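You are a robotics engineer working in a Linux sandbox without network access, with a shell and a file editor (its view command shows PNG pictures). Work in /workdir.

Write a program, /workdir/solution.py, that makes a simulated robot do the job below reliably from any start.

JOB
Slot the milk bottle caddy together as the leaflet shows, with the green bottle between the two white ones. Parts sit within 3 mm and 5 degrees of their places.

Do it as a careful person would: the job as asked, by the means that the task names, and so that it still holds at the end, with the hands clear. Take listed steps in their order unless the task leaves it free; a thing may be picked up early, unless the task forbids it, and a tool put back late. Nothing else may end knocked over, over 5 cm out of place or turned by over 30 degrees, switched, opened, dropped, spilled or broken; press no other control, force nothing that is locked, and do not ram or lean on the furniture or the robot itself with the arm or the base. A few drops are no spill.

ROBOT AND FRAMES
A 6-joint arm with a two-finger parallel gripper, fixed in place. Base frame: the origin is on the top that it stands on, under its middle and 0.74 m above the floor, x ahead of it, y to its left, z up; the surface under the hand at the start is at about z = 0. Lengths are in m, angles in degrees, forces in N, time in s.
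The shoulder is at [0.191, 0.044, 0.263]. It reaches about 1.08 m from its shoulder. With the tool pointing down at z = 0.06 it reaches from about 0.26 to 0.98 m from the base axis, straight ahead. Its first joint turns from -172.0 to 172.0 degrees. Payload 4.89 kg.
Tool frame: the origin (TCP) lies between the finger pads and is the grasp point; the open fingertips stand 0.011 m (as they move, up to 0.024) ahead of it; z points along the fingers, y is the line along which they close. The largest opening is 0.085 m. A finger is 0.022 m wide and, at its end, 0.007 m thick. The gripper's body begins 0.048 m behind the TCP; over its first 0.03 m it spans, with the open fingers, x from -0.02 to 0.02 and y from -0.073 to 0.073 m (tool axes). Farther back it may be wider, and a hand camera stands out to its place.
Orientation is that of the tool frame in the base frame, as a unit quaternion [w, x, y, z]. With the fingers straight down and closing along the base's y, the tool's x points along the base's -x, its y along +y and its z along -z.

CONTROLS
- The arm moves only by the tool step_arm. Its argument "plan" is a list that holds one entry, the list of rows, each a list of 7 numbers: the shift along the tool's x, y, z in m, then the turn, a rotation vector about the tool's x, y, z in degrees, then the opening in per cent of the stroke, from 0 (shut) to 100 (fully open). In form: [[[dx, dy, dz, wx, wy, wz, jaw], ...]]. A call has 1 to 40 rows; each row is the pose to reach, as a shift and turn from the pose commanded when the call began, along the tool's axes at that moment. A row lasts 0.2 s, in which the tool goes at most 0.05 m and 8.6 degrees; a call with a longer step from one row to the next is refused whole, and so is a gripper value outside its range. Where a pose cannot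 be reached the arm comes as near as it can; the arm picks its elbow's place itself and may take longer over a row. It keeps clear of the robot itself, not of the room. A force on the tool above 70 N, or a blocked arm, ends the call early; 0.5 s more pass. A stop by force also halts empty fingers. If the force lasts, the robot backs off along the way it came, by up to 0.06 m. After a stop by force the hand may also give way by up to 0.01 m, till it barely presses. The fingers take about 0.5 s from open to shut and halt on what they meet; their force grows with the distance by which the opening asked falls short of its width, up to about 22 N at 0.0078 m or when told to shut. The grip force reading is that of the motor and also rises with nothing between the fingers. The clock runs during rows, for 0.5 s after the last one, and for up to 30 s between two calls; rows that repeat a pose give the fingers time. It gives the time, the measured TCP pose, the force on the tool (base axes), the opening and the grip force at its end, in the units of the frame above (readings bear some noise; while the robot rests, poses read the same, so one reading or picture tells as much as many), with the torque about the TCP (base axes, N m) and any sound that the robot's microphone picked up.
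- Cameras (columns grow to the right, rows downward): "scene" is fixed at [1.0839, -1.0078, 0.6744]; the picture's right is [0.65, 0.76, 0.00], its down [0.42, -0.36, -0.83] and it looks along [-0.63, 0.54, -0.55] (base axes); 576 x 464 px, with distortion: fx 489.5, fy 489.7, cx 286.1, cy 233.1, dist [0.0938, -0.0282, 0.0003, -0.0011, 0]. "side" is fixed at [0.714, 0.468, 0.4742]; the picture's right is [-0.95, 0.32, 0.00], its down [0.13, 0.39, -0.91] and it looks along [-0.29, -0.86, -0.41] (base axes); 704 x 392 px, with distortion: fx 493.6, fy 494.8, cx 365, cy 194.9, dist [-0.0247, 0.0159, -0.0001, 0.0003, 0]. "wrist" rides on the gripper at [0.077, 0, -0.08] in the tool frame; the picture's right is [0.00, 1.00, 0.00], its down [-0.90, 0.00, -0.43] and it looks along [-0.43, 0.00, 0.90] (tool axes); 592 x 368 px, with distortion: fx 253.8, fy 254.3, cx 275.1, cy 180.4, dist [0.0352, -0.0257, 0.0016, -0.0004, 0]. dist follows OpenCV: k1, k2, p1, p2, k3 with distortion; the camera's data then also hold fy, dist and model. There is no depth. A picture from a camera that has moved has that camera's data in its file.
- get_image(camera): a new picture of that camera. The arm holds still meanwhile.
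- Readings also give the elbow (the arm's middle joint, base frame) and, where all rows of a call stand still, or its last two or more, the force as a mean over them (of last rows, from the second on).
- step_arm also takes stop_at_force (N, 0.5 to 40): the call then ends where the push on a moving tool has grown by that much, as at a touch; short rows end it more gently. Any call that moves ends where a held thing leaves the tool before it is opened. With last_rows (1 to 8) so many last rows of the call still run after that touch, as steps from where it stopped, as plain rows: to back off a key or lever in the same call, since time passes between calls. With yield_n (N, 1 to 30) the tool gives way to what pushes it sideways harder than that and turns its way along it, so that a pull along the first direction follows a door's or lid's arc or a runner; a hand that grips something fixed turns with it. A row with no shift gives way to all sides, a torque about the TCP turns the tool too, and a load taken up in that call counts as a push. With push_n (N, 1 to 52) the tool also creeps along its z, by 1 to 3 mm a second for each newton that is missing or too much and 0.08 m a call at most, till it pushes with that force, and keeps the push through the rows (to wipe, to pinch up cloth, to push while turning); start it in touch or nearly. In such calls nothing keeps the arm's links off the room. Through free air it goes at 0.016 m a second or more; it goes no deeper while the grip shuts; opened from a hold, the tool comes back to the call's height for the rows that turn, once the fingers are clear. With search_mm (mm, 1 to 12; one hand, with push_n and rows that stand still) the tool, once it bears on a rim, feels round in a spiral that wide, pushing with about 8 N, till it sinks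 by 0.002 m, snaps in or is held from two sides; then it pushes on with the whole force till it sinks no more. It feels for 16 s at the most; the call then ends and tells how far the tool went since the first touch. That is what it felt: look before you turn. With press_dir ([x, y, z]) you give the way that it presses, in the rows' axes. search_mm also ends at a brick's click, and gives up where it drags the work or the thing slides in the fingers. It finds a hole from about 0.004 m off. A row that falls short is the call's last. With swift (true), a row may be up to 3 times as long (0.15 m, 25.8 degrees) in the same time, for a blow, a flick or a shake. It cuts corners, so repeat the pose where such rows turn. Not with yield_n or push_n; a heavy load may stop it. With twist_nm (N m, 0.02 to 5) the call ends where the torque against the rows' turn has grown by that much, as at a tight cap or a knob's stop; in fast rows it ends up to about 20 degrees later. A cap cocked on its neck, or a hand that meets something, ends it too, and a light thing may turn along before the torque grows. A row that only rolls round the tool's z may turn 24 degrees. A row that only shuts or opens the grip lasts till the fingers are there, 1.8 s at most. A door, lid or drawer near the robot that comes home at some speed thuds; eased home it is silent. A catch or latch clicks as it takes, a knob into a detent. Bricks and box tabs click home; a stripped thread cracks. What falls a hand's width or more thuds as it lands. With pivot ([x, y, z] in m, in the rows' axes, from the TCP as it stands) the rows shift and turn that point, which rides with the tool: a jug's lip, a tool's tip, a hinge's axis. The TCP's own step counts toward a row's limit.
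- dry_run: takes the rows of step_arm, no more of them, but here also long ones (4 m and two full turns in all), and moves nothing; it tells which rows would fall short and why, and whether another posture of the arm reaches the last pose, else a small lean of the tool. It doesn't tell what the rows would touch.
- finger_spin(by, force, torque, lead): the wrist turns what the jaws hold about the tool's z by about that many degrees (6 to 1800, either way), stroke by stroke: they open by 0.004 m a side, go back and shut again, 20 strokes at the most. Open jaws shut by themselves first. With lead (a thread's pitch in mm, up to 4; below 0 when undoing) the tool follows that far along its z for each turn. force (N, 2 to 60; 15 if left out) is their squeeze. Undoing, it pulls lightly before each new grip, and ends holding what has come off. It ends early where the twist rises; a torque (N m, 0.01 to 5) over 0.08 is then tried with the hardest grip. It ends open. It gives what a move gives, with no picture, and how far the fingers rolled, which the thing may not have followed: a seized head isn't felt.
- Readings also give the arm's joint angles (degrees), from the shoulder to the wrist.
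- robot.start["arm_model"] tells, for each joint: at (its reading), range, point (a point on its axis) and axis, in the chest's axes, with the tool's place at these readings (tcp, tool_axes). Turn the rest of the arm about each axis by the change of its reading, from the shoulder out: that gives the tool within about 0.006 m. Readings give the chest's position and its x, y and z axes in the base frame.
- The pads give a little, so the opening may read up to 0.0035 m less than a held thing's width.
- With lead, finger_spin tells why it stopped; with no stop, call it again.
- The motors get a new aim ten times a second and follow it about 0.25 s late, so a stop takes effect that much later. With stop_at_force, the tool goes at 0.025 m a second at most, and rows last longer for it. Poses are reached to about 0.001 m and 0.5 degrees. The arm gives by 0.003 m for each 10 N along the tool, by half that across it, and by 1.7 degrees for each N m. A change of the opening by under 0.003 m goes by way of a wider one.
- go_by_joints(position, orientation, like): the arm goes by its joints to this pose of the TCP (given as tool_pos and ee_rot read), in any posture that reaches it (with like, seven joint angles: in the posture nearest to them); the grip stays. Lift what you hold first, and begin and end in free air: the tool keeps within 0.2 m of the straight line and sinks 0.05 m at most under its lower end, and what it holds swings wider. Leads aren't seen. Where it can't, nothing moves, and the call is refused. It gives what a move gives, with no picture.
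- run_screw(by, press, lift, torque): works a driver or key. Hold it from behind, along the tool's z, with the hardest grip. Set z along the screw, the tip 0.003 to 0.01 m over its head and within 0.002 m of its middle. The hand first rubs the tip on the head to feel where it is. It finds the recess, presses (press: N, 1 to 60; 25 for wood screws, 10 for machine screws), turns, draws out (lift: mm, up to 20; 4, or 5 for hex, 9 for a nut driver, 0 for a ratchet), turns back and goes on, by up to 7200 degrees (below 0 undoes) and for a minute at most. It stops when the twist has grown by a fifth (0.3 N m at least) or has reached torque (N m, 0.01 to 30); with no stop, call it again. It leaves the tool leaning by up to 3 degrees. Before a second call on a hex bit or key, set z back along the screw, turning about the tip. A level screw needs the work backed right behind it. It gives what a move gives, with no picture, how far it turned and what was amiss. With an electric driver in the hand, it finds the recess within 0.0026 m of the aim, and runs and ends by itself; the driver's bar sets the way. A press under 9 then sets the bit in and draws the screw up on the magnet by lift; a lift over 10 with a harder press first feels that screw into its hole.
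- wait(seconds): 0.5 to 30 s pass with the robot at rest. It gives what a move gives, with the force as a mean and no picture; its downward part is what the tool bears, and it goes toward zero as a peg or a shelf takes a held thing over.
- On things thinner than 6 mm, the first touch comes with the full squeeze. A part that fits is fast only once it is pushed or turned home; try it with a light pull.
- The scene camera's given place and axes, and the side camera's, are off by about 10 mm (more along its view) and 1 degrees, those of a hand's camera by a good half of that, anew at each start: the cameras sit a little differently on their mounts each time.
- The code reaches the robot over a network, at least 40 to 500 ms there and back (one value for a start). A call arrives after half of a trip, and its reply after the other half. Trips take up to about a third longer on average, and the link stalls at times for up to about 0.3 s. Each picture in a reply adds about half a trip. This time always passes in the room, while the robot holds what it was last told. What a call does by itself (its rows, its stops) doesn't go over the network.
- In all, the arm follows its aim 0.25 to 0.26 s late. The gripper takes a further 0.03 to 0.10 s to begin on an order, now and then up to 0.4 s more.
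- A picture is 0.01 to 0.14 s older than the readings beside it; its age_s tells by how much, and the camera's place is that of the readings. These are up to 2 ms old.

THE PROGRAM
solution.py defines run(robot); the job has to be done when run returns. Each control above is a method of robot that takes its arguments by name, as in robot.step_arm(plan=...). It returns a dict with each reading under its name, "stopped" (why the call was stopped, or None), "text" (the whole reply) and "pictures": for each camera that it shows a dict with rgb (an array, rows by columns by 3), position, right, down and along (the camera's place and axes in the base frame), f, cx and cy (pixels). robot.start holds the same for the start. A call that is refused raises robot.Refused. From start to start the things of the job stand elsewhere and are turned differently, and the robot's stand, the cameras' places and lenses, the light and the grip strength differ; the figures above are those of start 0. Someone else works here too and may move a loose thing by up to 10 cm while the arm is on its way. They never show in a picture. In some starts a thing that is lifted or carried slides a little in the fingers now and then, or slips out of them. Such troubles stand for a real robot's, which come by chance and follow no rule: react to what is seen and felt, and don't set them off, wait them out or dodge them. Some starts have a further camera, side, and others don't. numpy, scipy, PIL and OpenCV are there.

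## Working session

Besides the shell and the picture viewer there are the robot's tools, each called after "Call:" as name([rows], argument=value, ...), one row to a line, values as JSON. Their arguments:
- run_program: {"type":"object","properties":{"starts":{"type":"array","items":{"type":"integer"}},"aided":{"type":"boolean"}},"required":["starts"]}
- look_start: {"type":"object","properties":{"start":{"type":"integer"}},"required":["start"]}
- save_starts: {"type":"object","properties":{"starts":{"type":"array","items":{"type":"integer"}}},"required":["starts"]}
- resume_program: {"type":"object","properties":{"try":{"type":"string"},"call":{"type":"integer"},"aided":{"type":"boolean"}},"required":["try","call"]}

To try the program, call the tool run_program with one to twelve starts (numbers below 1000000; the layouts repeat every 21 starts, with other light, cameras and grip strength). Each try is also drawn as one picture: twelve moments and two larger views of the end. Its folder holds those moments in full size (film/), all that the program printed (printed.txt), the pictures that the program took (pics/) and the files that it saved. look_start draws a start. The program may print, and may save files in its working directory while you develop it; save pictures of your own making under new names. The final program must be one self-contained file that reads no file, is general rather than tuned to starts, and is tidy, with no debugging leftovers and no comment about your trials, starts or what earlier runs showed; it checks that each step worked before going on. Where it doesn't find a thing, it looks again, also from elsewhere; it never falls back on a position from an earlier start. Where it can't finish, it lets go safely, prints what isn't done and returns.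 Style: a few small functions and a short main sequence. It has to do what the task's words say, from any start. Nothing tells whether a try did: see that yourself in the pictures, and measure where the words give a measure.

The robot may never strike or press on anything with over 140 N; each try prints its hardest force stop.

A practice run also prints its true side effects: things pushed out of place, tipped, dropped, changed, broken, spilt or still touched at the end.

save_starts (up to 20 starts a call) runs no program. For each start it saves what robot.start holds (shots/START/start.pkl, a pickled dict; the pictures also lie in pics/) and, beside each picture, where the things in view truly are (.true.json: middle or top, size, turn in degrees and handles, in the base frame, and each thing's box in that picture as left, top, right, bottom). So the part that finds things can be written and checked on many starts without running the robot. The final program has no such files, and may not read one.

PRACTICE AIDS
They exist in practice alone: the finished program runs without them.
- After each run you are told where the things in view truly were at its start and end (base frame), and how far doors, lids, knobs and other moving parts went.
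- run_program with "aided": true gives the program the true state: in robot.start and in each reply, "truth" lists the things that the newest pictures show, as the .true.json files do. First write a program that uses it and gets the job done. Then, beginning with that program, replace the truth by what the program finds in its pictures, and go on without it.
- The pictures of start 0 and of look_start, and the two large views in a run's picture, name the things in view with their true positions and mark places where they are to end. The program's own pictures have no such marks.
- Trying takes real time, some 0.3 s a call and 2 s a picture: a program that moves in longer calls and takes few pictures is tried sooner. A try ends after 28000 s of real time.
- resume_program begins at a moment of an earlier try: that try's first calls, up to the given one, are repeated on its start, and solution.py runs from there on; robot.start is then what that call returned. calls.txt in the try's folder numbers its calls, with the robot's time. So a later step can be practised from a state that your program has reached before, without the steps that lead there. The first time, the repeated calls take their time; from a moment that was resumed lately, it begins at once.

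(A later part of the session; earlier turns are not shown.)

View /tmp/a.png

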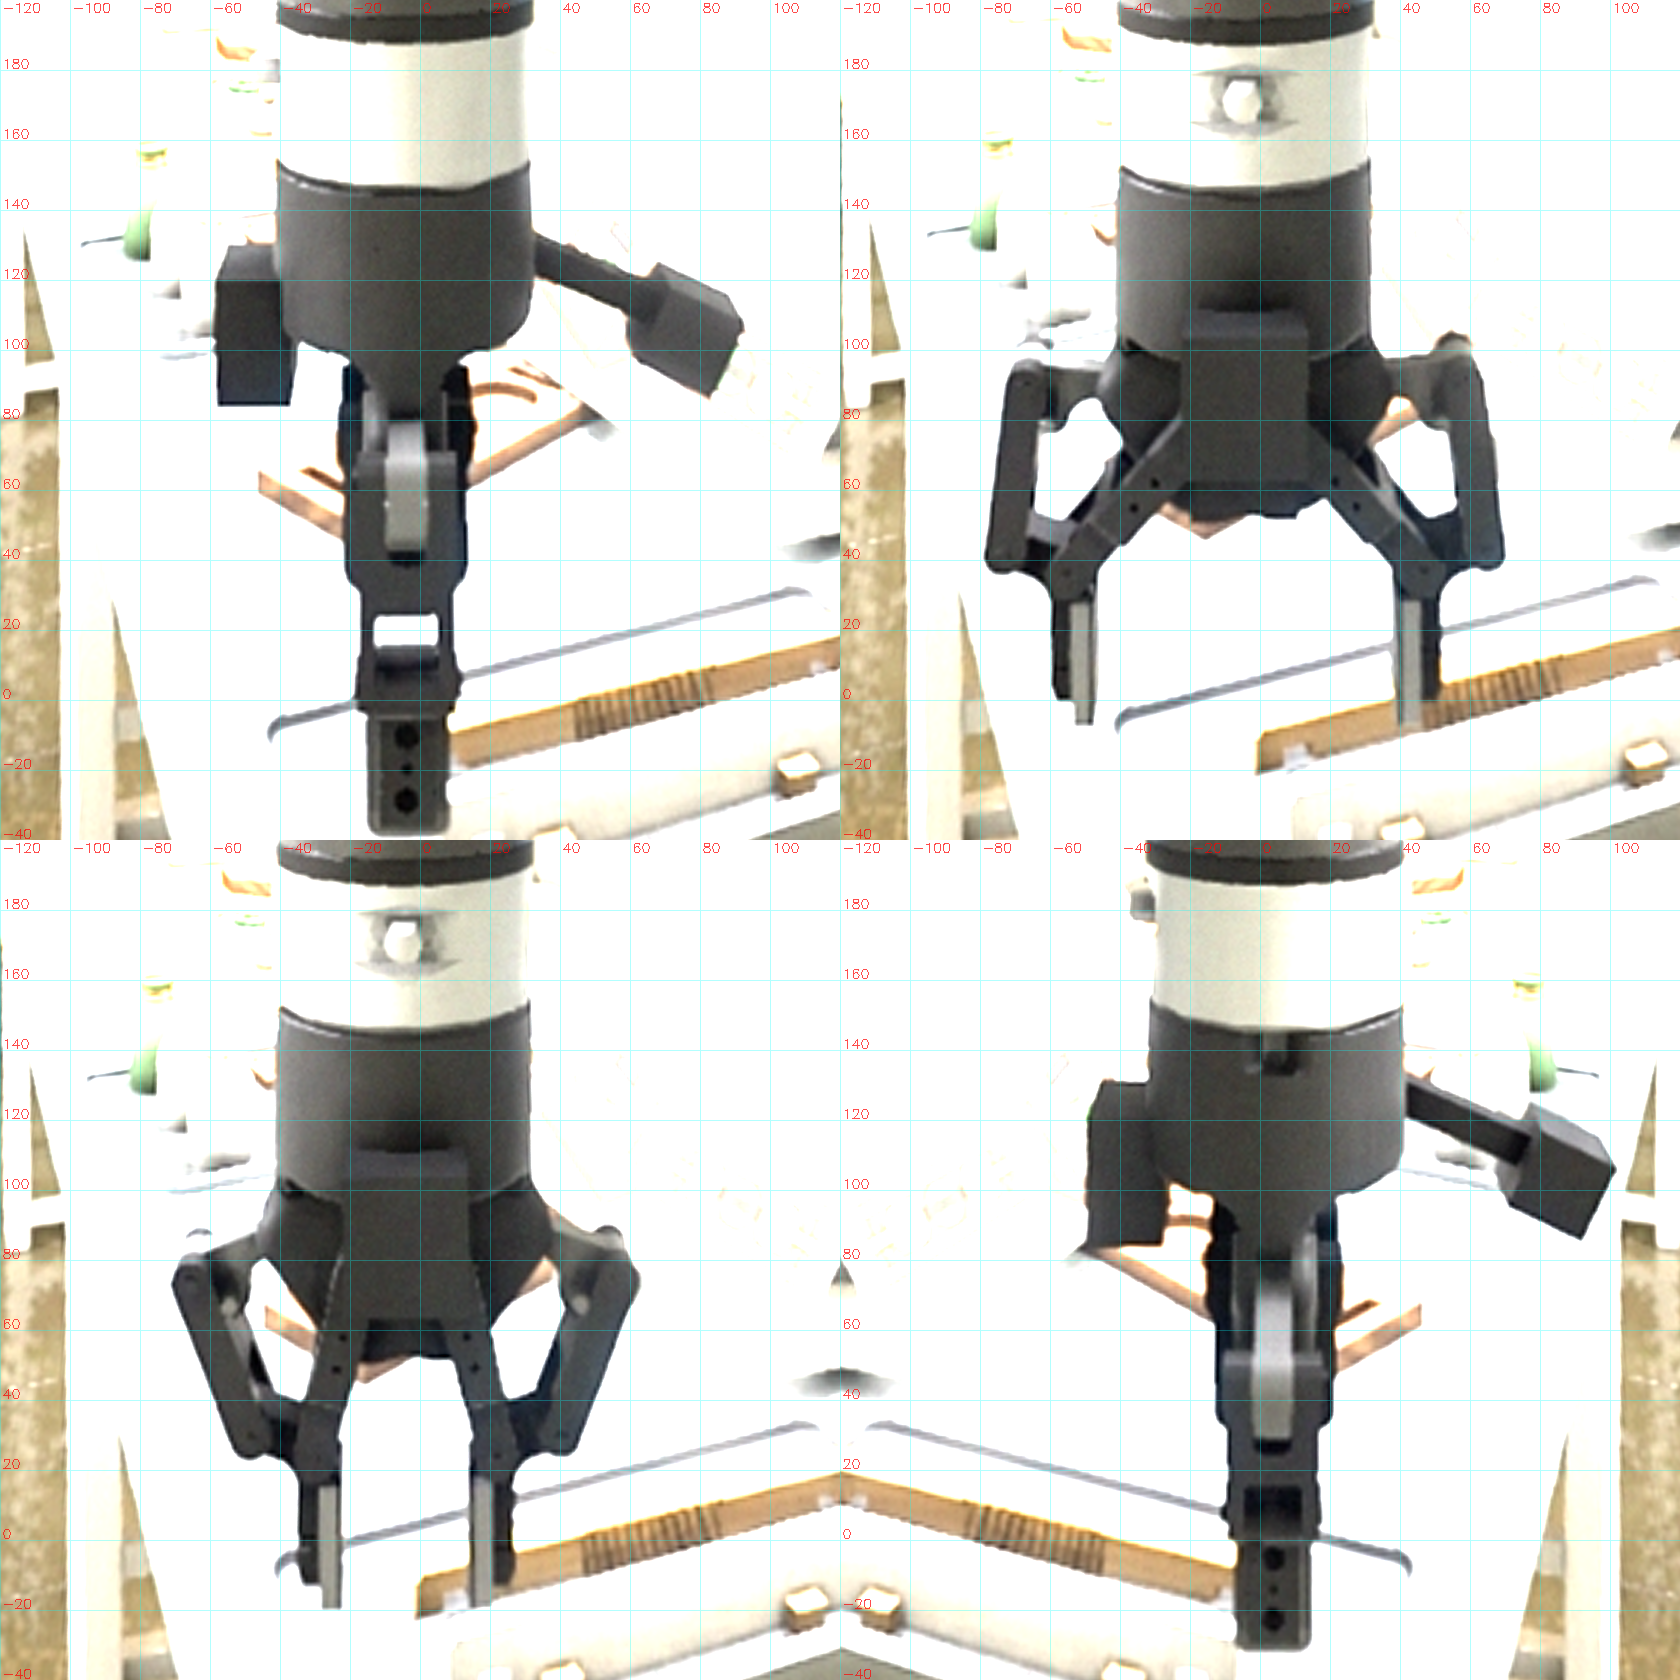

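```bash
cd /workdir; cat > dev/geo.py <<'E'
import numpy as np
from scipy.spatial.transform import Rotation

UP = np.array([0.0, 0.0, 1.0])

def pose(p=(0, 0, 0), R=None):
    T = np.eye(4)
    T[:3, 3] = p
    if R is not None:
        T[:3, :3] = R
    return T

def turn(axis, degrees):
    return pose(R=Rotation.from_euler(axis, degrees, degrees=True).as_matrix())

def shift(x=0.0, y=0.0, z=0.0):
    return pose((x, y, z))

def mm(x=0.0, y=0.0, z=0.0):
    return pose(np.array([x, y, z]) / 1000)

def apply(T, X):
    return X @ T[:3, :3].T + T[:3, 3]

def inv(T):
    return pose(-T[:3, :3].T @ T[:3, 3], T[:3, :3].T)

def rotvec(T):
    return Rotation.from_matrix(T[:3, :3]).as_rotvec()

def twist(v):
    return pose(v[:3], Rotation.from_rotvec(v[3:6]).as_matrix())

def unit(v):
    return v / np.maximum(np.linalg.norm(v, axis=-1, keepdims=True), 1e-12)

def tool(p, yaw, pitch=0.0):
    return pose(p) @ turn('z', yaw) @ turn('y', 180 + pitch)

def box(x, y, z, round_=0):
    """A box from its ranges in mm: middle, half sizes and the radius of its upright corners."""
    r = np.array([x, y, z]) / 1000
    return np.r_[r.mean(1), (r[:, 1] - r[:, 0]) / 2, round_ / 1000]

BOXES = {
 'floor': [box((-120, 120), (-47, 47), (0, 18))],
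 'board': [box((-25, 25), (-6, 6), (0, 12)), box((-47, 47), (-6, 6), (12, 44)), box((-47, -38), (-6, 6), (44, 64)), box((38, 47), (-6, 6), (44, 64)),
           box((-29, 29), (-6, 6), (44, 70)), box((-24, 24), (-6, 6), (70, 90)), box((-18, 18), (-6, 6), (90, 146))],
 'rail': [box((-120, 120), (-4, 4), (0, 40))],
 'handle': [box((-120, 120), (-6, 6), (0, 22))],
 'bottle': [box((-25, 25), (-25, 25), (0, 72), 25), box((-18, 18), (-18, 18), (72, 100), 18)],
 'leaflet': [box((-210, 210), (-2, 2), (0, 328))],
}

def distance(boxes, T, X):
    b = np.array(boxes)
    q = np.abs(apply(inv(T), X)[:, None] - b[:, :3]) - b[:, 3:6]
    flat = q[..., :2] + b[:, 6:]
    side = np.linalg.norm(np.maximum(flat, 0), axis=-1) + np.minimum(flat.max(-1), 0) - b[:, 6]
    d = np.stack([side, q[..., 2]], -1)
    return (np.linalg.norm(np.maximum(d, 0), axis=-1) + np.minimum(d.max(-1), 0)).min(1)

def tip(gap):
    return 0.057 * np.sqrt(1 - ((gap / 2 - 0.005) / 0.057) ** 2) - 0.0322

def hand_balls(gap):
    g, t = gap * 500, tip(gap) * 1000
    one = [(x, g + 3.5, t - 3.5 - z, 3.5) for x in (-7.5, 0, 7.5) for z in (0, 7)]
    one += [(x, g + 6.5, t - z, 6.5) for x in (-5, 5) for z in (13, 22, 31)]
    one += [(x, g + 7, t - 44, 8) for x in (-7, 7)]
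    one += [(0, y, z, 9) for y, z in np.linspace((g + 22, t - 47), (60, -78), 6)]
    one += [(x, y, z, 8) for x in (-12, 12) for y, z in np.linspace((g + 6, t - 52), (16, -56), 3)]
    one += [(0, 22, -68, 21), (0, 45, -84, 14)] + [(-43, 8, z, 12) for z in (-88, -105)] + [(77, 4, -96, 20)]
    both = one + [(x, -y, z, r) for x, y, z, r in one] + [(0, 0, z, 40) for z in range(-115, -260, -24)]
    return np.array(both + [(50, 0, -112, 10)]) / 1000

SHOULDER = np.array([0.06, 0, 0.263])
def arm(T):
    """returns balls, j1, j6, slack"""
    z = T[:3, 2]
    w = T[:3, 3] - 0.242 * z - SHOULDER
    j1 = np.arctan2(w[1], w[0]) - np.arcsin(min(1, 0.134 / np.hypot(*w[:2])))
    a = np.array([-np.sin(j1), np.cos(j1), 0])
    n = unit(np.cross(a, z))
    w2 = w + 0.1 * n
    w1 = w2 - 0.127 * a
    d = np.linalg.norm(w1)
    along = (0.425 ** 2 - 0.392 ** 2 + d * d) / (2 * d)
    elbow = along * w1 / d + np.sqrt(max(0, 0.425 ** 2 - along ** 2)) * np.cross(w1 / d, a)
    pts = np.vstack([np.linspace(w - 0.015 * n, w2 + 0.015 * n, 5), np.linspace(w2, w1 - 0.02 * a, 6), np.linspace(w1, elbow, 12)]) + SHOULDER
    j6 = -np.degrees(np.arctan2(n @ T[:3, 1], n @ T[:3, 0]))
    return np.c_[pts, np.full(len(pts), 0.043)], np.degrees(j1), j6, d, np.degrees(np.arccos(a@z))
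E
cat > dev/truth.py <<'E'
import json,glob
from geo import *
def from_truth(t):
    n=t['name']; c=np.array(t['centre']); Y=turn('z',t['yaw'])
    if n=='caddy floor': return 'floor',pose(c)@Y@mm(z=-9)
    if n=='caddy end board':
        if t['tilt']>45: return 'board',pose(c)@Y@turn('z',180)@turn('x',90)@mm(z=-73)
        return 'board',pose(c)@Y@mm(z=-73)
    if n=='caddy side rail': return 'rail',pose(c)@Y@mm(z=-20)
    if n=='caddy handle': return 'handle',pose(c)@Y@mm(z=-11)
    if 'bottle' in n: return n.split()[0],pose(c)@mm(z=-50)
    if n=='caddy leaflet': return 'leaflet',pose([c[0],c[1],0.001+(t['tilt']>0)*0.01])@Y@mm(y=-96)@turn('x',-36)
    return 'tray',pose(c)@Y
def layout(s):
    th={}
    for f in glob.glob(f'/workdir/shots/{s}/pics/*.true.json'):
        for t in json.load(open(f))['things']: th[(t['name'],tuple(t['centre']))]=t
    return [from_truth(t) for t in th.values()]
E
cat > /tmp/p.py <<'E'
import sys; sys.path.insert(0,'/workdir/dev')
from truth import *
def clear(T,gap,obs):
    H=hand_balls(gap); A,j1,j6,d,j5=arm(T)
    B=np.vstack([np.c_[apply(T,H[:,:3]),H[:,3]],A])
    r=[( (distance(BOXES['bottle' if k in('white','green') else k],P,B[:,:3])-B[:,3]).min(),k) for k,P in obs if k!='tray']
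    c,k=min(r)
    return f'{c*1000:4.0f}{k[0]} d{d:.2f}' + ('!' if abs(j6)>170 else ' ')
def G(al):
    t=tip(.036); a=np.radians(al)
    z=np.array([0,-np.cos(a),-np.sin(a)]); x=np.array([0,np.sin(a),-np.cos(a)])
    p=np.array([0,-0.0045+0.011*np.sin(a),0.113])-t*z
    return pose(p,np.c_[x,np.cross(z,x),z])
for s in range(20):
    L=layout(s)
    if not L: continue
    if not any(k=='leaflet' for k,_ in L): L.append(('leaflet',pose([0.07,-0.48,0])@turn('z',90)@mm(y=-96)@turn('x',-36))); print('(guess leaflet)')
    F=[P for k,P in L if k=='floor'][0]
    for i,(k,P) in enumerate(L):
        if k=='board': print(s,'pick ',P[:2,3].round(2),[clear(P@G(al),.055,L[:i]+L[i+1:]) for al in(45,35,25,15,0)])
    for yw in(90,-90):
        for e in(1,-1):
            P=F@mm(99*e,0,6)@turn('z',yw)
            print(s,'  place',P[:2,1].round(1),e,[clear(P@G(al),.055,[o for o in L if o[0] not in('board','floor')]) for al in(45,35,25,15,0)])
E
python3 /tmp/p.py
```

```text
0 pick  [ 0.42 -0.82] ['  41l d0.75 ', '  26l d0.74 ', '   2l d0.74 ', ' -15l d0.75 ', '  13l d0.75 ']
0 pick  [ 0.41 -0.69] [' -31l d0.62 ', ' -38l d0.61 ', ' -39l d0.61 ', ' -40l d0.62 ', ' -24l d0.63 ']
0   place [0.9 0.4] 1 ['  74l d0.44 ', '  73l d0.45 ', '  71l d0.47 ', '  68l d0.49 ', '  63l d0.57!']
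0   place [0.9 0.4] -1 [' 201h d0.55 ', ' 191h d0.58 ', ' 180h d0.60 ', ' 171h d0.63 ', ' 154h d0.68!']
0   place [-0.9 -0.4] 1 [' -10l d0.45 ', ' -40l d0.47 ', ' -37l d0.49 ', ' -41l d0.51 ', ' -18l d0.56!']
0   place [-0.9 -0.4] -1 ['  38l d0.40 ', '   8l d0.41 ', ' -18l d0.42 ', ' -40l d0.44 ', ' -40l d0.50!']
1 pick  [ 0.4  -0.84] [' -40l d0.70 ', ' -44l d0.71 ', '  -5l d0.72 ', '  34l d0.73 ', '  58b d0.75 ']
1 pick  [ 0.41 -0.71] [' -42l d0.58 ', ' -28l d0.58 ', '  10l d0.59 ', '  47l d0.60 ', '  58b d0.63 ']
1   place [ 0.8 -0.6] 1 [' 142h d0.48 ', ' 140h d0.51 ', ' 138h d0.55!', ' 135h d0.58!', ' 132h d0.61!']
1   place [ 0.8 -0.6] -1 [' 168w d0.68 ', ' 161w d0.71!', ' 157w d0.75!', ' 143w d0.78!', '  78w d0.81!']
1   place [-0.8  0.6] 1 [' 122l d0.04 ', ' 110l d0.01 ', '  99l d0.03 ', '  88l d0.02 ', '  74l d0.05!']
1   place [-0.8  0.6] -1 ['  97l d0.27 ', '  61l d0.26 ', '  31l d0.27 ', '   5l d0.30 ', ' -31l d0.37 ']
(guess leaflet)
3 pick  [ 0.42 -0.88] [' -36l d0.75 ', '  -0l d0.75 ', '  36l d0.76 ', '  61b d0.77 ', '  58b d0.79 ']
3 pick  [ 0.42 -0.75] [' -44l d0.62 ', ' -31l d0.62 ', '   8l d0.63 ', '  47l d0.65 ', '  59b d0.67 ']
3   place [-0.9 -0.5] 1 ['  90l d0.42 ', '  62l d0.43 ', '  36l d0.44 ', '  11l d0.47 ', ' -27l d0.52!']
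3   place [-0.9 -0.5] -1 ['  16l d0.49 ', '  -0l d0.52 ', ' -37l d0.54 ', ' -41l d0.57 ', ' -41l d0.61!']
3   place [0.9 0.5] 1 [' 126w d0.49 ', ' 124w d0.51 ', ' 123w d0.53 ', ' 121w d0.56 ', ' 118w d0.62!']
3   place [0.9 0.5] -1 [' 112l d0.41 ', ' 111l d0.41 ', ' 109l d0.42 ', ' 106l d0.43 ', ' 101l d0.53!']
4 pick  [ 0.41 -0.82] [' -36l d0.71 ', ' -44l d0.71 ', ' -30l d0.71 ', '   9l d0.72 ', '  58b d0.74 ']
4 pick  [ 0.42 -0.7 ] [' -41l d0.58 ', ' -41l d0.58 ', ' -13l d0.59 ', '  24l d0.60 ', '  58b d0.62 ']
4   place [0.8 0.6] 1 [' 152l d0.44 ', ' 151l d0.44 ', ' 149l d0.44 ', ' 146l d0.45 ', ' 142l d0.60 ']
4   place [0.8 0.6] -1 [' 242w d0.49 ', ' 242h d0.50 ', ' 234h d0.52 ', ' 229h d0.55 ', ' 198h d0.62!']
4   place [-0.8 -0.6] 1 ['  54l d0.55 ', '  32l d0.58 ', '   5l d0.60 ', ' -28l d0.63 ', ' -40l d0.67!']
4   place [-0.8 -0.6] -1 [' 135l d0.47 ', ' 107l d0.48 ', '  81l d0.50 ', '  55l d0.52 ', '  15l d0.57!']
5 pick  [ 0.43 -0.87] [' -36l d0.79 ', ' -10l d0.79 ', '  25l d0.79 ', '  59l d0.80 ', '  57b d0.81 ']
5 pick  [ 0.42 -0.74] [' -40l d0.66 ', ' -37l d0.66 ', '  -1l d0.66 ', '  34l d0.67 ', '  58b d0.68 ']
5   place [-1.   0.3] 1 ['  80w d0.38 ', '  77w d0.37 ', '  47l d0.38 ', '   3l d0.40 ', ' -40l d0.49 ']
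5   place [-1.   0.3] -1 ['  70l d0.26 ', '  58l d0.24 ', '  52l d0.24 ', '  14l d0.24 ', ' -44l d0.33!']
5   place [ 1.  -0.3] 1 ['  85w d0.73 ', '  84w d0.77 ', '  83w d0.80 ', '  82w d0.83!', '  78w d0.87!']
5   place [ 1.  -0.3] -1 [' 109w d0.55 ', ' 101w d0.58 ', '  96w d0.62 ', '  94w d0.65 ', '  77w d0.69!']
6 pick  [ 0.38 -0.89] ['   8l d0.79 ', '  38l d0.79 ', '  63b d0.79 ', '  62b d0.80 ', '  58b d0.81 ']
6 pick  [ 0.38 -0.77] [' -44l d0.66 ', '  -9l d0.66 ', '  29l d0.66 ', '  61b d0.67 ', '  58b d0.68 ']
6   place [0.4 0.9] 1 [' 175l d0.36 ', ' 135h d0.36 ', '  84h d0.38 ', '  43h d0.41 ', '  51h d0.48 ']
6   place [0.4 0.9] -1 [' 104h d0.29 ', '  79h d0.29 ', '  56h d0.30 ', '  25r d0.34 ', ' -46r d0.45 ']
6   place [-0.4 -0.9] 1 [' 144l d0.65 ', ' 124l d0.68 ', ' 110l d0.71!', ' 102l d0.74!', '  76l d0.77!']
6   place [-0.4 -0.9] -1 [' 181h d0.49 ', ' 178l d0.52 ', ' 156l d0.55 ', ' 132l d0.57!', '  94l d0.61!']
7 pick  [ 0.43 -0.78] ['  17l d0.70 ', '  41l d0.70 ', '  63b d0.70 ', '  62b d0.71 ', '  58b d0.72 ']
7 pick  [ 0.42 -0.65] [' -30l d0.58 ', '   4l d0.57 ', '  41l d0.57 ', '  61b d0.58 ', '  58b d0.59 ']
7   place [-0.3 -1. ] 1 [' 187w d0.50 ', ' 180w d0.53 ', ' 165w d0.56 ', ' 146w d0.58!', ' 127l d0.62!']
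7   place [-0.3 -1. ] -1 [' 129w d0.66 ', ' 127w d0.69 ', ' 124w d0.72!', ' 120w d0.75!', ' 116w d0.78!']
7   place [0.3 1. ] 1 [' 111h d0.29 ', '  88h d0.30 ', '  68h d0.31 ', '  27r d0.34 ', ' -43r d0.46 ']
7   place [0.3 1. ] -1 [' 145l d0.37 ', ' 127l d0.37 ', ' 102h d0.38 ', '  69h d0.41 ', '  81l d0.48 ']
8 pick  [ 0.35 -0.83] [' -36l d0.72 ', ' -43l d0.72 ', ' -41l d0.72 ', '  -3l d0.73 ', '  51l d0.74 ']
8 pick  [ 0.35 -0.7 ] [' -43l d0.59 ', ' -38l d0.59 ', ' -17l d0.59 ', '  16l d0.60 ', '  58b d0.61 ']
8   place [-0.  1.] 1 ['  85w d0.29 ', '  85w d0.28 ', '  62l d0.29 ', '  35l d0.32 ', '  -6l d0.38 ']
8   place [-0.  1.] -1 [' 114r d0.12 ', '  95r d0.13 ', '  48r d0.16 ', '  -2r d0.21 ', ' -17r d0.29 ']
8   place [ 0. -1.] 1 ['  63w d0.66!', '  57w d0.70!', '  52w d0.73!', '  45w d0.76!', '  36w d0.79!']
8   place [ 0. -1.] -1 [' 128w d0.47!', ' 120w d0.51!', ' 107w d0.54!', '  75w d0.57!', '  49w d0.60!']
(guess leaflet)
9 pick  [ 0.41 -0.8 ] [' -45l d0.70 ', ' -37l d0.70 ', '   1l d0.70 ', '  39l d0.71 ', '  58b d0.72 ']
9 pick  [ 0.41 -0.67] [' -40l d0.57 ', ' -39l d0.57 ', '  -2l d0.57 ', '  35l d0.58 ', '  59b d0.60 ']
9   place [-0.9  0.5] 1 [' 120l d0.38 ', '  75l d0.37 ', '  34l d0.38 ', '  -3l d0.40 ', ' -44l d0.46 ']
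9   place [-0.9  0.5] -1 ['  55l d0.19 ', '  66l d0.17 ', '  41l d0.17 ', ' -16l d0.20 ', ' -26l d0.33 ']
9   place [ 0.9 -0.5] 1 [' 110w d0.77 ', ' 107w d0.81 ', ' 104w d0.84!', ' 100w d0.87!', '  96w d0.90!']
9   place [ 0.9 -0.5] -1 [' 169w d0.57 ', ' 162w d0.61 ', ' 148w d0.64 ', ' 127w d0.67!', '  83w d0.71!']
(guess leaflet)
10 pick  [ 0.42 -0.85] [' -27l d0.74 ', '   2l d0.74 ', '  35l d0.75 ', '  61b d0.76 ', '  57b d0.77 ']
10 pick  [ 0.42 -0.72] [' -42l d0.61 ', ' -29l d0.61 ', '   9l d0.62 ', '  47l d0.63 ', '  59b d0.65 ']
10   place [-0.5 -0.9] 1 [' 141l d0.46 ', ' 121l d0.49 ', '  99l d0.51 ', '  75l d0.54!', '  38l d0.57!']
10   place [-0.5 -0.9] -1 ['  87l d0.61 ', '  62l d0.64 ', '  33l d0.67 ', '   6l d0.69!', '  -7l d0.73!']
10   place [0.5 0.9] 1 [' 123h d0.31 ', ' 102h d0.31 ', '  85h d0.32 ', '  75h d0.34 ', ' -40h d0.49 ']
10   place [0.5 0.9] -1 [' 133l d0.35 ', ' 119l d0.35 ', ' 101l d0.37 ', '  70h d0.40 ', '  72l d0.48 ']
11 pick  [ 0.42 -0.81] [' -44l d0.69 ', '  -5l d0.69 ', '  35l d0.70 ', '  61b d0.71 ', '  58b d0.73 ']
11 pick  [ 0.42 -0.68] [' -45l d0.56 ', ' -23l d0.57 ', '  16l d0.57 ', '  55l d0.58 ', '  58b d0.61 ']
11   place [-0.2 -1. ] 1 [' 140w d0.49 ', ' 133w d0.52 ', ' 128w d0.55 ', ' 103w d0.58!', '  82w d0.61!']
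11   place [-0.2 -1. ] -1 ['  85w d0.65 ', '  82w d0.69 ', '  78w d0.72!', '  75w d0.75!', '  70w d0.78!']
11   place [0.2 1. ] 1 [' 104h d0.27 ', '  79h d0.27 ', '  55h d0.29 ', '  14r d0.33 ', ' -45r d0.43 ']
11   place [0.2 1. ] -1 [' 103w d0.35 ', ' 103w d0.35 ', '  80h d0.37 ', '  40h d0.40 ', '  48h d0.46 ']
12 pick  [ 0.35 -0.86] ['  25l d0.72 ', '  60l d0.72 ', '  63b d0.73 ', '  62b d0.74 ', '  58b d0.76 ']
12 pick  [ 0.37 -0.73] [' -20l d0.59 ', '  18l d0.59 ', '  57l d0.60 ', '  61b d0.61 ', '  58b d0.64 ']
12   place [-0.3 -0.9] 1 [' 161h d0.47 ', ' 159h d0.50 ', ' 150h d0.52 ', ' 136l d0.55!', ' 103l d0.58!']
12   place [-0.3 -0.9] -1 [' 161h d0.63 ', ' 151l d0.66 ', ' 138l d0.69!', ' 127l d0.72!', ' 107l d0.76!']
12   place [0.3 0.9] 1 [' 107r d0.24 ', '  87r d0.25 ', '  72r d0.27 ', '  19r d0.30 ', ' -34r d0.42 ']
12   place [0.3 0.9] -1 [' 131l d0.32 ', ' 112l d0.32 ', '  92l d0.34 ', '  73l d0.37 ', '  58l d0.44 ']
(guess leaflet)
13 pick  [ 0.44 -0.82] [' -26l d0.72 ', '  -2l d0.72 ', '  32l d0.73 ', '  62b d0.73 ', '  58b d0.75 ']
13 pick  [ 0.44 -0.69] [' -40l d0.59 ', ' -19l d0.59 ', '  19l d0.60 ', '  56l d0.61 ', '  58b d0.63 ']
13   place [0.6 0.8] 1 [' 131l d0.40 ', ' 128l d0.40 ', '  92h d0.41 ', '  45h d0.45 ', '  68h d0.53 ']
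13   place [0.6 0.8] -1 [' 113h d0.37 ', '  90h d0.37 ', '  69h d0.38 ', '  55h d0.39 ', ' -31r d0.54 ']
13   place [-0.6 -0.8] 1 ['  69l d0.63 ', '  43l d0.66 ', '  11l d0.69 ', ' -15l d0.72!', ' -34l d0.75!']
13   place [-0.6 -0.8] -1 [' 128l d0.50 ', ' 105l d0.52 ', '  81l d0.55 ', '  55l d0.57 ', '  17l d0.61!']
14 pick  [ 0.43 -0.82] [' -13l d0.79 ', '  18l d0.78 ', '  48l d0.78 ', '  62b d0.78 ', '  59b d0.78 ']
14 pick  [ 0.4 -0.7] [' -45l d0.66 ', ' -43l d0.65 ', '  -8l d0.65 ', '  27l d0.65 ', '  58b d0.65 ']
14   place [0.7 0.7] 1 [' 127w d0.45 ', ' 125w d0.45 ', ' 124w d0.46 ', '  97r d0.48 ', ' 119w d0.60 ']
14   place [0.7 0.7] -1 [' 151r d0.48 ', ' 137r d0.49 ', ' 127r d0.50 ', ' 122r d0.52 ', ' 112r d0.61!']
14   place [-0.7 -0.7] 1 ['  81l d0.60 ', '  53l d0.63 ', '  23l d0.65 ', '   1l d0.68 ', '  -6l d0.72!']
14   place [-0.7 -0.7] -1 [' 160w d0.50 ', ' 141l d0.52 ', ' 119l d0.54 ', '  97l d0.56 ', '  63l d0.61!']
15 pick  [ 0.41 -0.82] [' -37l d0.70 ', ' -33l d0.70 ', ' -11l d0.71 ', '  25l d0.72 ', '  58b d0.74 ']
15 pick  [ 0.42 -0.69] [' -43l d0.57 ', ' -37l d0.57 ', ' -16l d0.58 ', '  22l d0.59 ', '  58b d0.62 ']
15   place [-1.  -0.3] 1 [' 128h d0.36 ', ' 103l d0.35 ', '  69l d0.35 ', '  42l d0.35 ', '  61l d0.44!']
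15   place [-1.  -0.3] -1 ['  43l d0.34 ', '  16l d0.35 ', ' -10l d0.36 ', ' -33l d0.38 ', ' -45l d0.44!']
15   place [1.  0.3] 1 [' 136h d0.63 ', ' 134h d0.66 ', ' 132h d0.69 ', ' 130h d0.72 ', ' 128h d0.76!']
15   place [1.  0.3] -1 [' 150h d0.48 ', ' 135h d0.50 ', ' 121h d0.53 ', ' 111h d0.56 ', ' 107h d0.61!']
16 pick  [ 0.43 -0.81] [' -24l d0.70 ', '  13l d0.70 ', '  53l d0.71 ', '  61b d0.72 ', '  57b d0.74 ']
16 pick  [ 0.43 -0.68] [' -39l d0.57 ', '  -1l d0.57 ', '  37l d0.58 ', '  62b d0.59 ', '  59f d0.62 ']
16   place [0.9 0.3] 1 [' 106w d0.57 ', '  98w d0.58 ', '  90w d0.60 ', '  81w d0.63 ', '  73w d0.70!']
16   place [0.9 0.3] -1 [' 146w d0.69 ', ' 146w d0.71 ', ' 146w d0.74 ', ' 144w d0.77 ', ' 141w d0.82!']
16   place [-0.9 -0.3] 1 ['  64l d0.51 ', '  35l d0.52 ', '   9l d0.53 ', ' -15l d0.56 ', ' -40l d0.61!']
16   place [-0.9 -0.3] -1 [' 108w d0.50 ', ' 100w d0.50 ', '  91w d0.50 ', '  82w d0.50 ', '  73w d0.59!']
17 pick  [ 0.43 -0.81] [' -24l d0.71 ', '   8l d0.71 ', '  37l d0.72 ', '  61b d0.73 ', '  58b d0.74 ']
17 pick  [ 0.43 -0.68] [' -43l d0.58 ', ' -22l d0.58 ', '  16l d0.59 ', '  53l d0.60 ', '  59b d0.62 ']
17   place [0.6 0.8] 1 [' 161w d0.44 ', ' 160w d0.44 ', ' 132h d0.45 ', '  78h d0.47 ', '  89h d0.58 ']
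17   place [0.6 0.8] -1 [' 129h d0.46 ', ' 109h d0.47 ', '  92h d0.48 ', '  80h d0.49 ', '  76h d0.58!']
17   place [-0.6 -0.8] 1 [' 107l d0.60 ', '  82l d0.63 ', '  56l d0.66 ', '  31l d0.68 ', '  18l d0.72!']
17   place [-0.6 -0.8] -1 [' 187l d0.49 ', ' 165l d0.51 ', ' 144l d0.54 ', ' 122l d0.56 ', '  90l d0.60!']
18 pick  [ 0.44 -0.84] [' -28l d0.77 ', '   1l d0.76 ', '  34l d0.77 ', '  63b d0.77 ', '  59b d0.78 ']
18 pick  [ 0.43 -0.72] [' -42l d0.64 ', ' -44l d0.63 ', '  -7l d0.64 ', '  30l d0.64 ', '  58b d0.66 ']
18   place [ 0.9 -0.3] 1 [' 159h d0.51 ', ' 157h d0.54 ', ' 155h d0.57 ', ' 152h d0.60!', ' 142h d0.64!']
18   place [ 0.9 -0.3] -1 [' 197h d0.70 ', ' 196h d0.74 ', ' 194h d0.77 ', ' 192h d0.80!', ' 167w d0.83!']
18   place [-0.9  0.3] 1 ['  65l d0.13 ', '  50l d0.10 ', '  13l d0.09 ', ' -15l d0.10 ', ' -12l d0.18!']
18   place [-0.9  0.3] -1 ['  81l d0.31 ', '  36l d0.30 ', '  -7l d0.31 ', ' -45l d0.34 ', ' -41l d0.41 ']
(guess leaflet)
19 pick  [ 0.38 -0.89] [' -44l d0.80 ', ' -19l d0.80 ', '  14l d0.80 ', '  45l d0.80 ', '  57b d0.81 ']
19 pick  [ 0.37 -0.76] [' -40l d0.67 ', ' -45l d0.67 ', ' -24l d0.67 ', '  12l d0.67 ', '  58b d0.68 ']
19   place [-0.9 -0.5] 1 [' 105l d0.36 ', '  79l d0.37 ', '  55l d0.38 ', '  32l d0.40 ', '  -4l d0.46!']
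19   place [-0.9 -0.5] -1 ['  40l d0.43 ', '  24l d0.45 ', ' -11l d0.47 ', ' -43l d0.50 ', ' -44l d0.54!']
19   place [0.9 0.5] 1 [' 177r d0.48 ', ' 165r d0.50 ', ' 156r d0.53 ', ' 145r d0.56 ', ' 128r d0.61!']
19   place [0.9 0.5] -1 [' 111w d0.37 ', ' 108w d0.38 ', ' 106w d0.39 ', ' 103w d0.41 ', ' 100w d0.50!']
```

```bash
cd /workdir; cat > dev/motion.py <<'E'
class Stuck(Exception):
    pass

class Part:
    def __init__(self, kind, T, colour=None):
        self.kind, self.T, self.colour, self.seat = kind, T, colour, None

def part_balls(kind):
    out = []
    for b in BOXES[kind]:
        r = min(b[3:6].min(), 0.025)
        axes = [np.linspace(c - h + r, c + h - r, int(2 * (h - r) / max(r, 0.012)) + 1 + (h > r)) for c, h in zip(b[:3], b[3:6])]
        out += [(x, y, z, r) for x in axes[0] for y in axes[1] for z in axes[2]]
    return np.array(out)

def moved(T, balls):
    return np.c_[apply(T, balls[:, :3]), balls[:, 3]]

def room(balls, parts):
    gaps = [(distance(BOXES[p.kind], p.T, balls[:, :3]) - balls[:, 3]).min() for p in parts]
    return min(gaps + [(balls[:, 2] - balls[:, 3]).min()])

def slack(T, gap, parts, held=None):
    """Clearance as a share of what is wanted: 1 or more is ample, 0 or less touches."""
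    links, j1, j6, reach, j5 = arm(T)
    limits = min((173 - abs(j6)) / 10, (0.812 - reach) / 0.02, (reach - 0.14) / 0.05, (70 - abs(j5 - 90)) / 15)
    if limits < 0:
        return limits - 1
    hand = moved(T, hand_balls(gap))
    s = [limits, room(links, parts) / 0.04, room(hand[hand[:, 3] > 0.0085], parts) / 0.015]
    s.append(room(hand[hand[:, 3] <= 0.0085], parts) / 0.004)
    if held:
        s.append(room(moved(T @ held[1], part_balls(held[0])), parts) / 0.015)
    return min(s)

def heading(T):
    _, j1, j6, _, _ = arm(T)
    yaw = np.degrees(np.arctan2(-T[0, 1], T[1, 1]))
    return j1 - j6 + (yaw - j1 + j6 + 180) % 360 - 180

def between(A, B, step=0.035, degrees=7.0):
    a, b = heading(A), heading(B)
    A0, B0 = turn('z', -a) @ pose(R=A[:3, :3]), turn('z', -b) @ pose(R=B[:3, :3])
    w, d = rotvec(inv(A0) @ B0), B[:3, 3] - A[:3, 3]
    n = int(max(np.linalg.norm(d) / step, (abs(b - a) + np.degrees(np.linalg.norm(w))) / degrees)) + 1
    return [pose(A[:3, 3] + s * d) @ turn('z', a + s * (b - a)) @ A0 @ twist(np.r_[0, 0, 0, s * w]) for s in np.arange(1, n + 1) / n]

def route(A, B, gap, parts, held=None):
    best = (-np.inf, None)
    want = min(1.0, slack(A, gap, parts, held), slack(B, gap, parts, held)) - 0.05
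    for lift in (0, 0.03, 0.06, 0.1, 0.15, 0.2, 0.27):
        z = max(A[2, 3], B[2, 3]) + lift
        A1, B1 = shift(z=z - A[2, 3]) @ A, shift(z=z - B[2, 3]) @ B
        way = between(A1, B1)
        for out in (0, 0.08):
            bow = [shift(x=out * np.sin(np.pi * (i + 1) / len(way))) @ T for i, T in enumerate(way)]
            stops = [A1] + bow + [B]
            path = [T for P, Q in zip([A] + stops, stops) for T in between(P, Q, 0.036, 7.2)]
            s = np.inf
            for T in path:
                s = min(s, slack(T, gap, parts, held))
                if s <= best[0]:
                    break
            if s >= want:
                return s, path
            if s > best[0]:
                best = (s, path)
    return best

MOUNT = pose((0.0766, 0, -0.08), Rotation.from_euler('zy', [90, -25.46], degrees=True).as_matrix())

class Hand:
    def __init__(self, robot):
        self.robot, self.reply, self.opening, self.bias = robot, robot.start, 0.085, np.eye(4)

    def reading(self):
        w, x, y, z = self.reply['ee_rot']
        return pose(self.reply['tool_pos'], Rotation.from_quat([x, y, z, w]).as_matrix())

    @property
    def T(self):
        return self.reading() @ self.bias

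    @property
    def gap(self):
        return self.reply['finger_gap']

    def follow(self, path, **options):
        while path:
            here, rows = inv(self.T), []
            for T in path[:36]:
                w = np.degrees(rotvec(here @ T))
                if np.linalg.norm(w) > 150:
                    break
                rows.append([*(here @ T)[:3, 3].tolist(), *w.tolist(), self.opening / 0.00085])
            path = path[len(rows):]
            self.reply = self.robot.step_arm(plan=[rows], **options)
            if self.reply['stopped']:
                return False
        return True

    def set_opening(self, opening):
        self.opening = min(opening, 0.085)
        self.follow([self.T] * 2)

    def straight(self, T, step=0.02, **options):
        return self.follow(between(self.T, T, step, 4), **options)

    def settle(self, T, points, within=0.0006, tries=6):
        for _ in range(tries):
            e = apply(self.T, points) - apply(T, points)
            if np.abs(e).max() < within:
                return
            self.straight(T)

    def look(self):
        r = self.robot.get_image(camera='wrist')
        c = r['pictures']['wrist']
        R = Rotation.from_matrix(np.array([c['right'], c['down'], c['along']]).T).as_matrix()
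        self.bias = inv(self.reading()) @ pose(c['position'], R) @ inv(MOUNT)
        return r

WIDTH = {'board': 0.036, 'rail': 0.008, 'handle': 0.012, 'bottle': 0.035}

def board_grasp(lean, flip=0, depth=0.0045):
    low = 0.011 * abs(np.sin(np.radians(lean))) - depth
    return shift(0, low, 0.113) @ turn('x', -90) @ tool((0, 0, 0), -90, lean) @ turn('z', flip) @ shift(z=-tip(0.036))

def bar_grasp(kind, along, lean):
    return tool((along, 0, 0.023 if kind == 'rail' else 0.008), 0, lean) @ shift(z=-tip(WIDTH[kind]))

def bottle_grasp(lean):
    return tool((0, 0, 0.094), 0, lean) @ shift(z=0.010 - tip(0.035))
E
cat > dev/rec.py <<'E'

class Recorder:
    def __init__(s, robot):
        s.r, s.start, s.Refused, s.log = robot, robot.start, robot.Refused, [('start', {}, robot.start)]
    def __getattr__(s, name):
        def call(**kw):
            r = getattr(s.r, name)(**kw)
            s.log.append((name, kw, r))
            return r
        return call
    def save(s):
        import pickle, cv2
        out = []
        for n, kw, r in s.log:
            r = dict(r)
            r['pictures'] = {c: dict(p, rgb=cv2.imencode('.png', p['rgb'])[1]) for c, p in r.get('pictures', {}).items()}
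            out.append((n, kw, r))
        pickle.dump(out, open('log.pkl', 'wb'))
E
cat > dev/proto.py <<'E'
np.set_printoptions(precision=4, suppress=True, linewidth=200)
def from_truth(t):
    n=t['name']; c=np.array(t['centre']); Y=turn('z',t['yaw'])
    if n=='caddy floor': return Part('floor',pose(c)@Y@mm(z=-9))
    if n=='caddy end board':
        if t['tilt']>45: return Part('board',pose(c)@Y@turn('z',180)@turn('x',90)@mm(z=-73))
        return Part('board',pose(c)@Y@mm(z=-73))
    if n=='caddy side rail': return Part('rail',pose(c)@Y@mm(z=-20))
    if n=='caddy handle': return Part('handle',pose(c)@Y@mm(z=-11))
    if 'bottle' in n: return Part('bottle',pose(c)@mm(z=-50),n.split()[0])
    if n=='caddy leaflet': return Part('leaflet',pose([c[0],c[1],0.001+(t['tilt']>0)*0.01])@Y@mm(y=-96)@turn('x',-36))

class Job:
    def __init__(s, robot):
        s.h = Hand(robot); s.robot = robot
        s.parts = [p for p in map(from_truth, robot.start['truth']) if p]
        if not any(p.kind=='leaflet' for p in s.parts): s.parts.append(Part('leaflet',pose([0.07,-0.48,0])@turn('z',90)@mm(y=-96)@turn('x',-36)))
        s.floor = [p for p in s.parts if p.kind=='floor'][0]
    def say(s, tag):
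        r = s.h.reply
        print(f"[{len(s.robot.log)-1}] {tag} t={r['t']} p={s.h.T[:3,3]} gap={r['finger_gap']} F={r['ft_force']} M={r['wrist_torque']} stop={r['stopped']}", [l for l in r['text'].split('\n') if l.split(':')[0] not in ('t','tool_pos','ee_rot','ft_force','wrist_torque','finger_gap','grasp_force','joint angles','elbow','chest position','chest axes') and not l.startswith('joints allow')])
    def look(s, tag, show=None):
        r = s.h.look(); s.truth = r['truth']
        print(f'[{len(s.robot.log)-1}] look', tag, [(t['name'][-9:],t['centre'],t['yaw'],t['tilt']) for t in r['truth'] if show and show in t['name']])
    def update(s, part):
        c = [p for p in map(from_truth, s.truth) if p and p.kind==part.kind and p.colour==part.colour]
        if c:
            q = min(c, key=lambda p: np.linalg.norm(p.T[:3,3]-part.T[:3,3]))
            d = np.linalg.norm(q.T[:3,3]-part.T[:3,3])
            if d > 0.004: print('   MOVED', part.kind, d, q.T[:3,3])
            if part.kind=='board' and q.T[:3,2]@part.T[:3,2]<0: q.T=q.T@mm(z=146)@turn('y',180)
            if part.kind!='bottle' and q.T[:3,0]@part.T[:3,0]<0: q.T=q.T@turn('z',180)
            part.T = q.T
    def others(s, *but): return [p for p in s.parts if p not in but]
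    def go(s, T, part=None, G=None):
        held = (part.kind, inv(G)) if part else None
        sc, path = route(s.h.T, T, max(s.h.gap,0), s.others(part), held)
        s.h.follow(path); s.say(f'go slack={sc:.2f} top={max(P[2,3] for P in path):.2f}')
    def pick(s, part, G, lift):
        h = s.h; w = WIDTH[part.kind]
        h.set_opening(w + 0.016)
        up = 0.045 if part.kind!='bottle' else 0.04
        s.go(shift(z=up) @ part.T @ G)
        s.look('pre-pick', part.kind)
        if part.kind != 'bottle': s.update(part)
        T = part.T @ G
        h.straight(shift(z=0.02) @ T); h.settle(shift(z=0.02) @ T, np.zeros((1,3)), 0.0008, 3)
        h.straight(T, 0.004, stop_at_force=5); s.say('down')
        h.set_opening(0); s.say('closed')
        h.straight(shift(z=lift) @ T, 0.01); s.say('lifted')
        s.look('held', part.kind)
    def put(s, part, G, target, depth, pts):
        h = s.h
        s.go(shift(z=depth+0.03) @ target() @ G, part, G)
        s.look('hover', 'caddy'); s.update(s.floor)
        T = target() @ G
        h.straight(shift(z=depth+0.004) @ T); h.settle(shift(z=depth+0.004) @ T, apply(inv(G), np.array(pts)))
        s.say('aligned'); s.look('aligned', part.kind)
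        h.straight(shift(z=-0.003) @ T, 0.002, stop_at_force=8); s.say('in')
        print('    error mm', (apply(h.T@inv(G), np.array(pts)) - apply(target(), np.array(pts)))*1000)
        s.look('in', part.kind)
        h.set_opening(WIDTH[part.kind] + 0.012); s.say('released')
        h.straight(shift(z=0.05) @ h.T); part.T = target(); s.look('after', 'caddy')
    def best(s, options):
        sc = [(min(x[0],1)-x[1], i) for i, x in enumerate(options)]
        i = max(sc, key=lambda a:a[0])[1]; print('   plan', options[i][0], options[i][-1]); return options[i][2:-1]
    def board(s, part, ends):
        F = s.floor
        opts = []
        for e in ends:
            for yw in (90, -90):
                seat = mm(99*e,0,6) @ turn('z', yw); G = board_grasp(45)
                sp = slack(F.T@seat@G, 0.05, s.others(part, F))
                for ang in range(0, 360, 30):
                    x = 50*e if len(ends)==1 else 0
                    rest = mm(x,0,24) @ turn('z', ang) @ turn('x', 90) @ mm(z=-55)
                    s1 = min(slack(F.T@rest@G, 0.052, s.others(part, F)), room(moved(F.T@rest, part_balls('board')), s.others(part,F))/0.015)
                    for lean in (0, -20):
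                        G0 = board_grasp(lean)
                        s0 = min(slack(part.T@G0, 0.052, s.others(part)), slack(F.T@rest@G0, 0.052, s.others(part, F)))
                        turnd = abs(heading(F.T@rest@G0)-heading(part.T@G0)) + abs(heading(F.T@rest@G)-heading(F.T@seat@G))
                        opts.append((min(sp, s1, s0), turnd*1e-4+abs(lean)*1e-3, e, seat, rest, G0, G, (e,yw,ang,lean)))
        e, seat, rest, G0, G = s.best(opts)
        s.pick(part, G0, 0.03)
        s.put(part, G0, lambda: F.T@rest, 0.005, [[0,0,0.055]])
        s.pick(part, G, 0.03)
        s.put(part, G, lambda: F.T@seat, 0.012, [[0.025,0,0],[-0.025,0,0]])
        return e
    def bar(s, part, seat, depth):
        F = s.floor; opts = []
        for a in (0,180):
            for b in (0,180):
                G = bar_grasp(part.kind, -0.03, 12)
                A, B = part.T@turn('z',a)@G, F.T@seat@turn('z',b)@G
                opts.append((min(slack(A, 0.028, s.others(part)), slack(B, 0.024, s.others(part))), abs(heading(A)-heading(B))*1e-4, a, b, G, (a,b)))
        a, b, G = s.best(opts)
        part.T = part.T@turn('z',a)
        s.pick(part, G, 0.04)
        s.put(part, G, lambda: F.T@seat@turn('z',b), depth, [[0.099,0,0],[-0.099,0,0]])
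    def bottle(s, part, x):
        F = s.floor; opts = []
        for lean in (0, 15, 30):
            G = bottle_grasp(lean)
            A = [(slack(part.T@turn('z',a)@G, 0.051, s.others(part)), a) for a in range(0,360,15)]
            B = [(slack(F.T@mm(x,0,6)@turn('z',b)@G, 0.047, s.others(part)), b) for b in range(0,360,15)]
            for sa, a in A:
                for sb, b in B:
                    opts.append((min(sa,sb), lean*1e-3+abs(heading(part.T@turn('z',a)@G)-heading(F.T@turn('z',b)@G))*1e-4, a, b, G, (lean,a,b)))
        a, b, G = s.best(opts)
        part.T = part.T@turn('z',a)
        s.pick(part, G, 0.03)
        s.put(part, G, lambda: F.T@mm(x,0,6)@turn('z',b), 0.065, [[0,0,0]])

def run(robot):
    robot = Recorder(robot)
    try:
        j = Job(robot)
        j.h.straight(shift(z=0.34-j.h.T[2,3])@j.h.T)
        j.h.straight(tool((0.38,-0.42,0.33),0,15),0.04); j.look('survey','')
        P = lambda k: sorted([p for p in j.parts if p.kind==k], key=lambda p:-p.T[1,3])
        b = P('board')
        e = j.board(b[0], (1,-1)); j.board(b[1], (-e,))
        for p, y in zip(P('rail')[::-1], (33.5,-33.5)): j.bar(p, mm(0,y,30), 0.04)
        xs = [60,-60]
        for p in P('bottle'): j.bottle(p, 0 if p.colour=='green' else xs.pop())
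        j.bar(P('handle')[0], mm(0,0,126), 0.026)
        j.h.straight(shift(z=0.1)@j.h.T); j.look('end','a')
    finally:
        robot.save()
E
cat dev/geo.py dev/motion.py dev/rec.py dev/proto.py > solution.py
python3 - <<'E'
import sys; sys.path.insert(0,'/workdir')
from solution import *
print(board_grasp(45)); print(board_grasp(0)); print(tip(np.array([0,.036,.085]))); print(MOUNT)
E
```

```text
[[-0.      1.     -0.      0.    ]
 [ 0.7071  0.     -0.7071  0.0198]
 [-0.7071 -0.     -0.7071  0.1295]
 [ 0.      0.      0.      1.    ]]
[[-0.      1.      0.     -0.    ]
 [ 0.      0.     -1.      0.0188]
 [-1.     -0.     -0.      0.113 ]
 [ 0.      0.      0.      1.    ]]
[0.0246 0.0233 0.0107]
[[ 0.     -0.9029 -0.4299  0.0766]
 [ 1.      0.      0.      0.    ]
 [ 0.     -0.4299  0.9029 -0.08  ]
 [ 0.      0.      0.      1.    ]]
```

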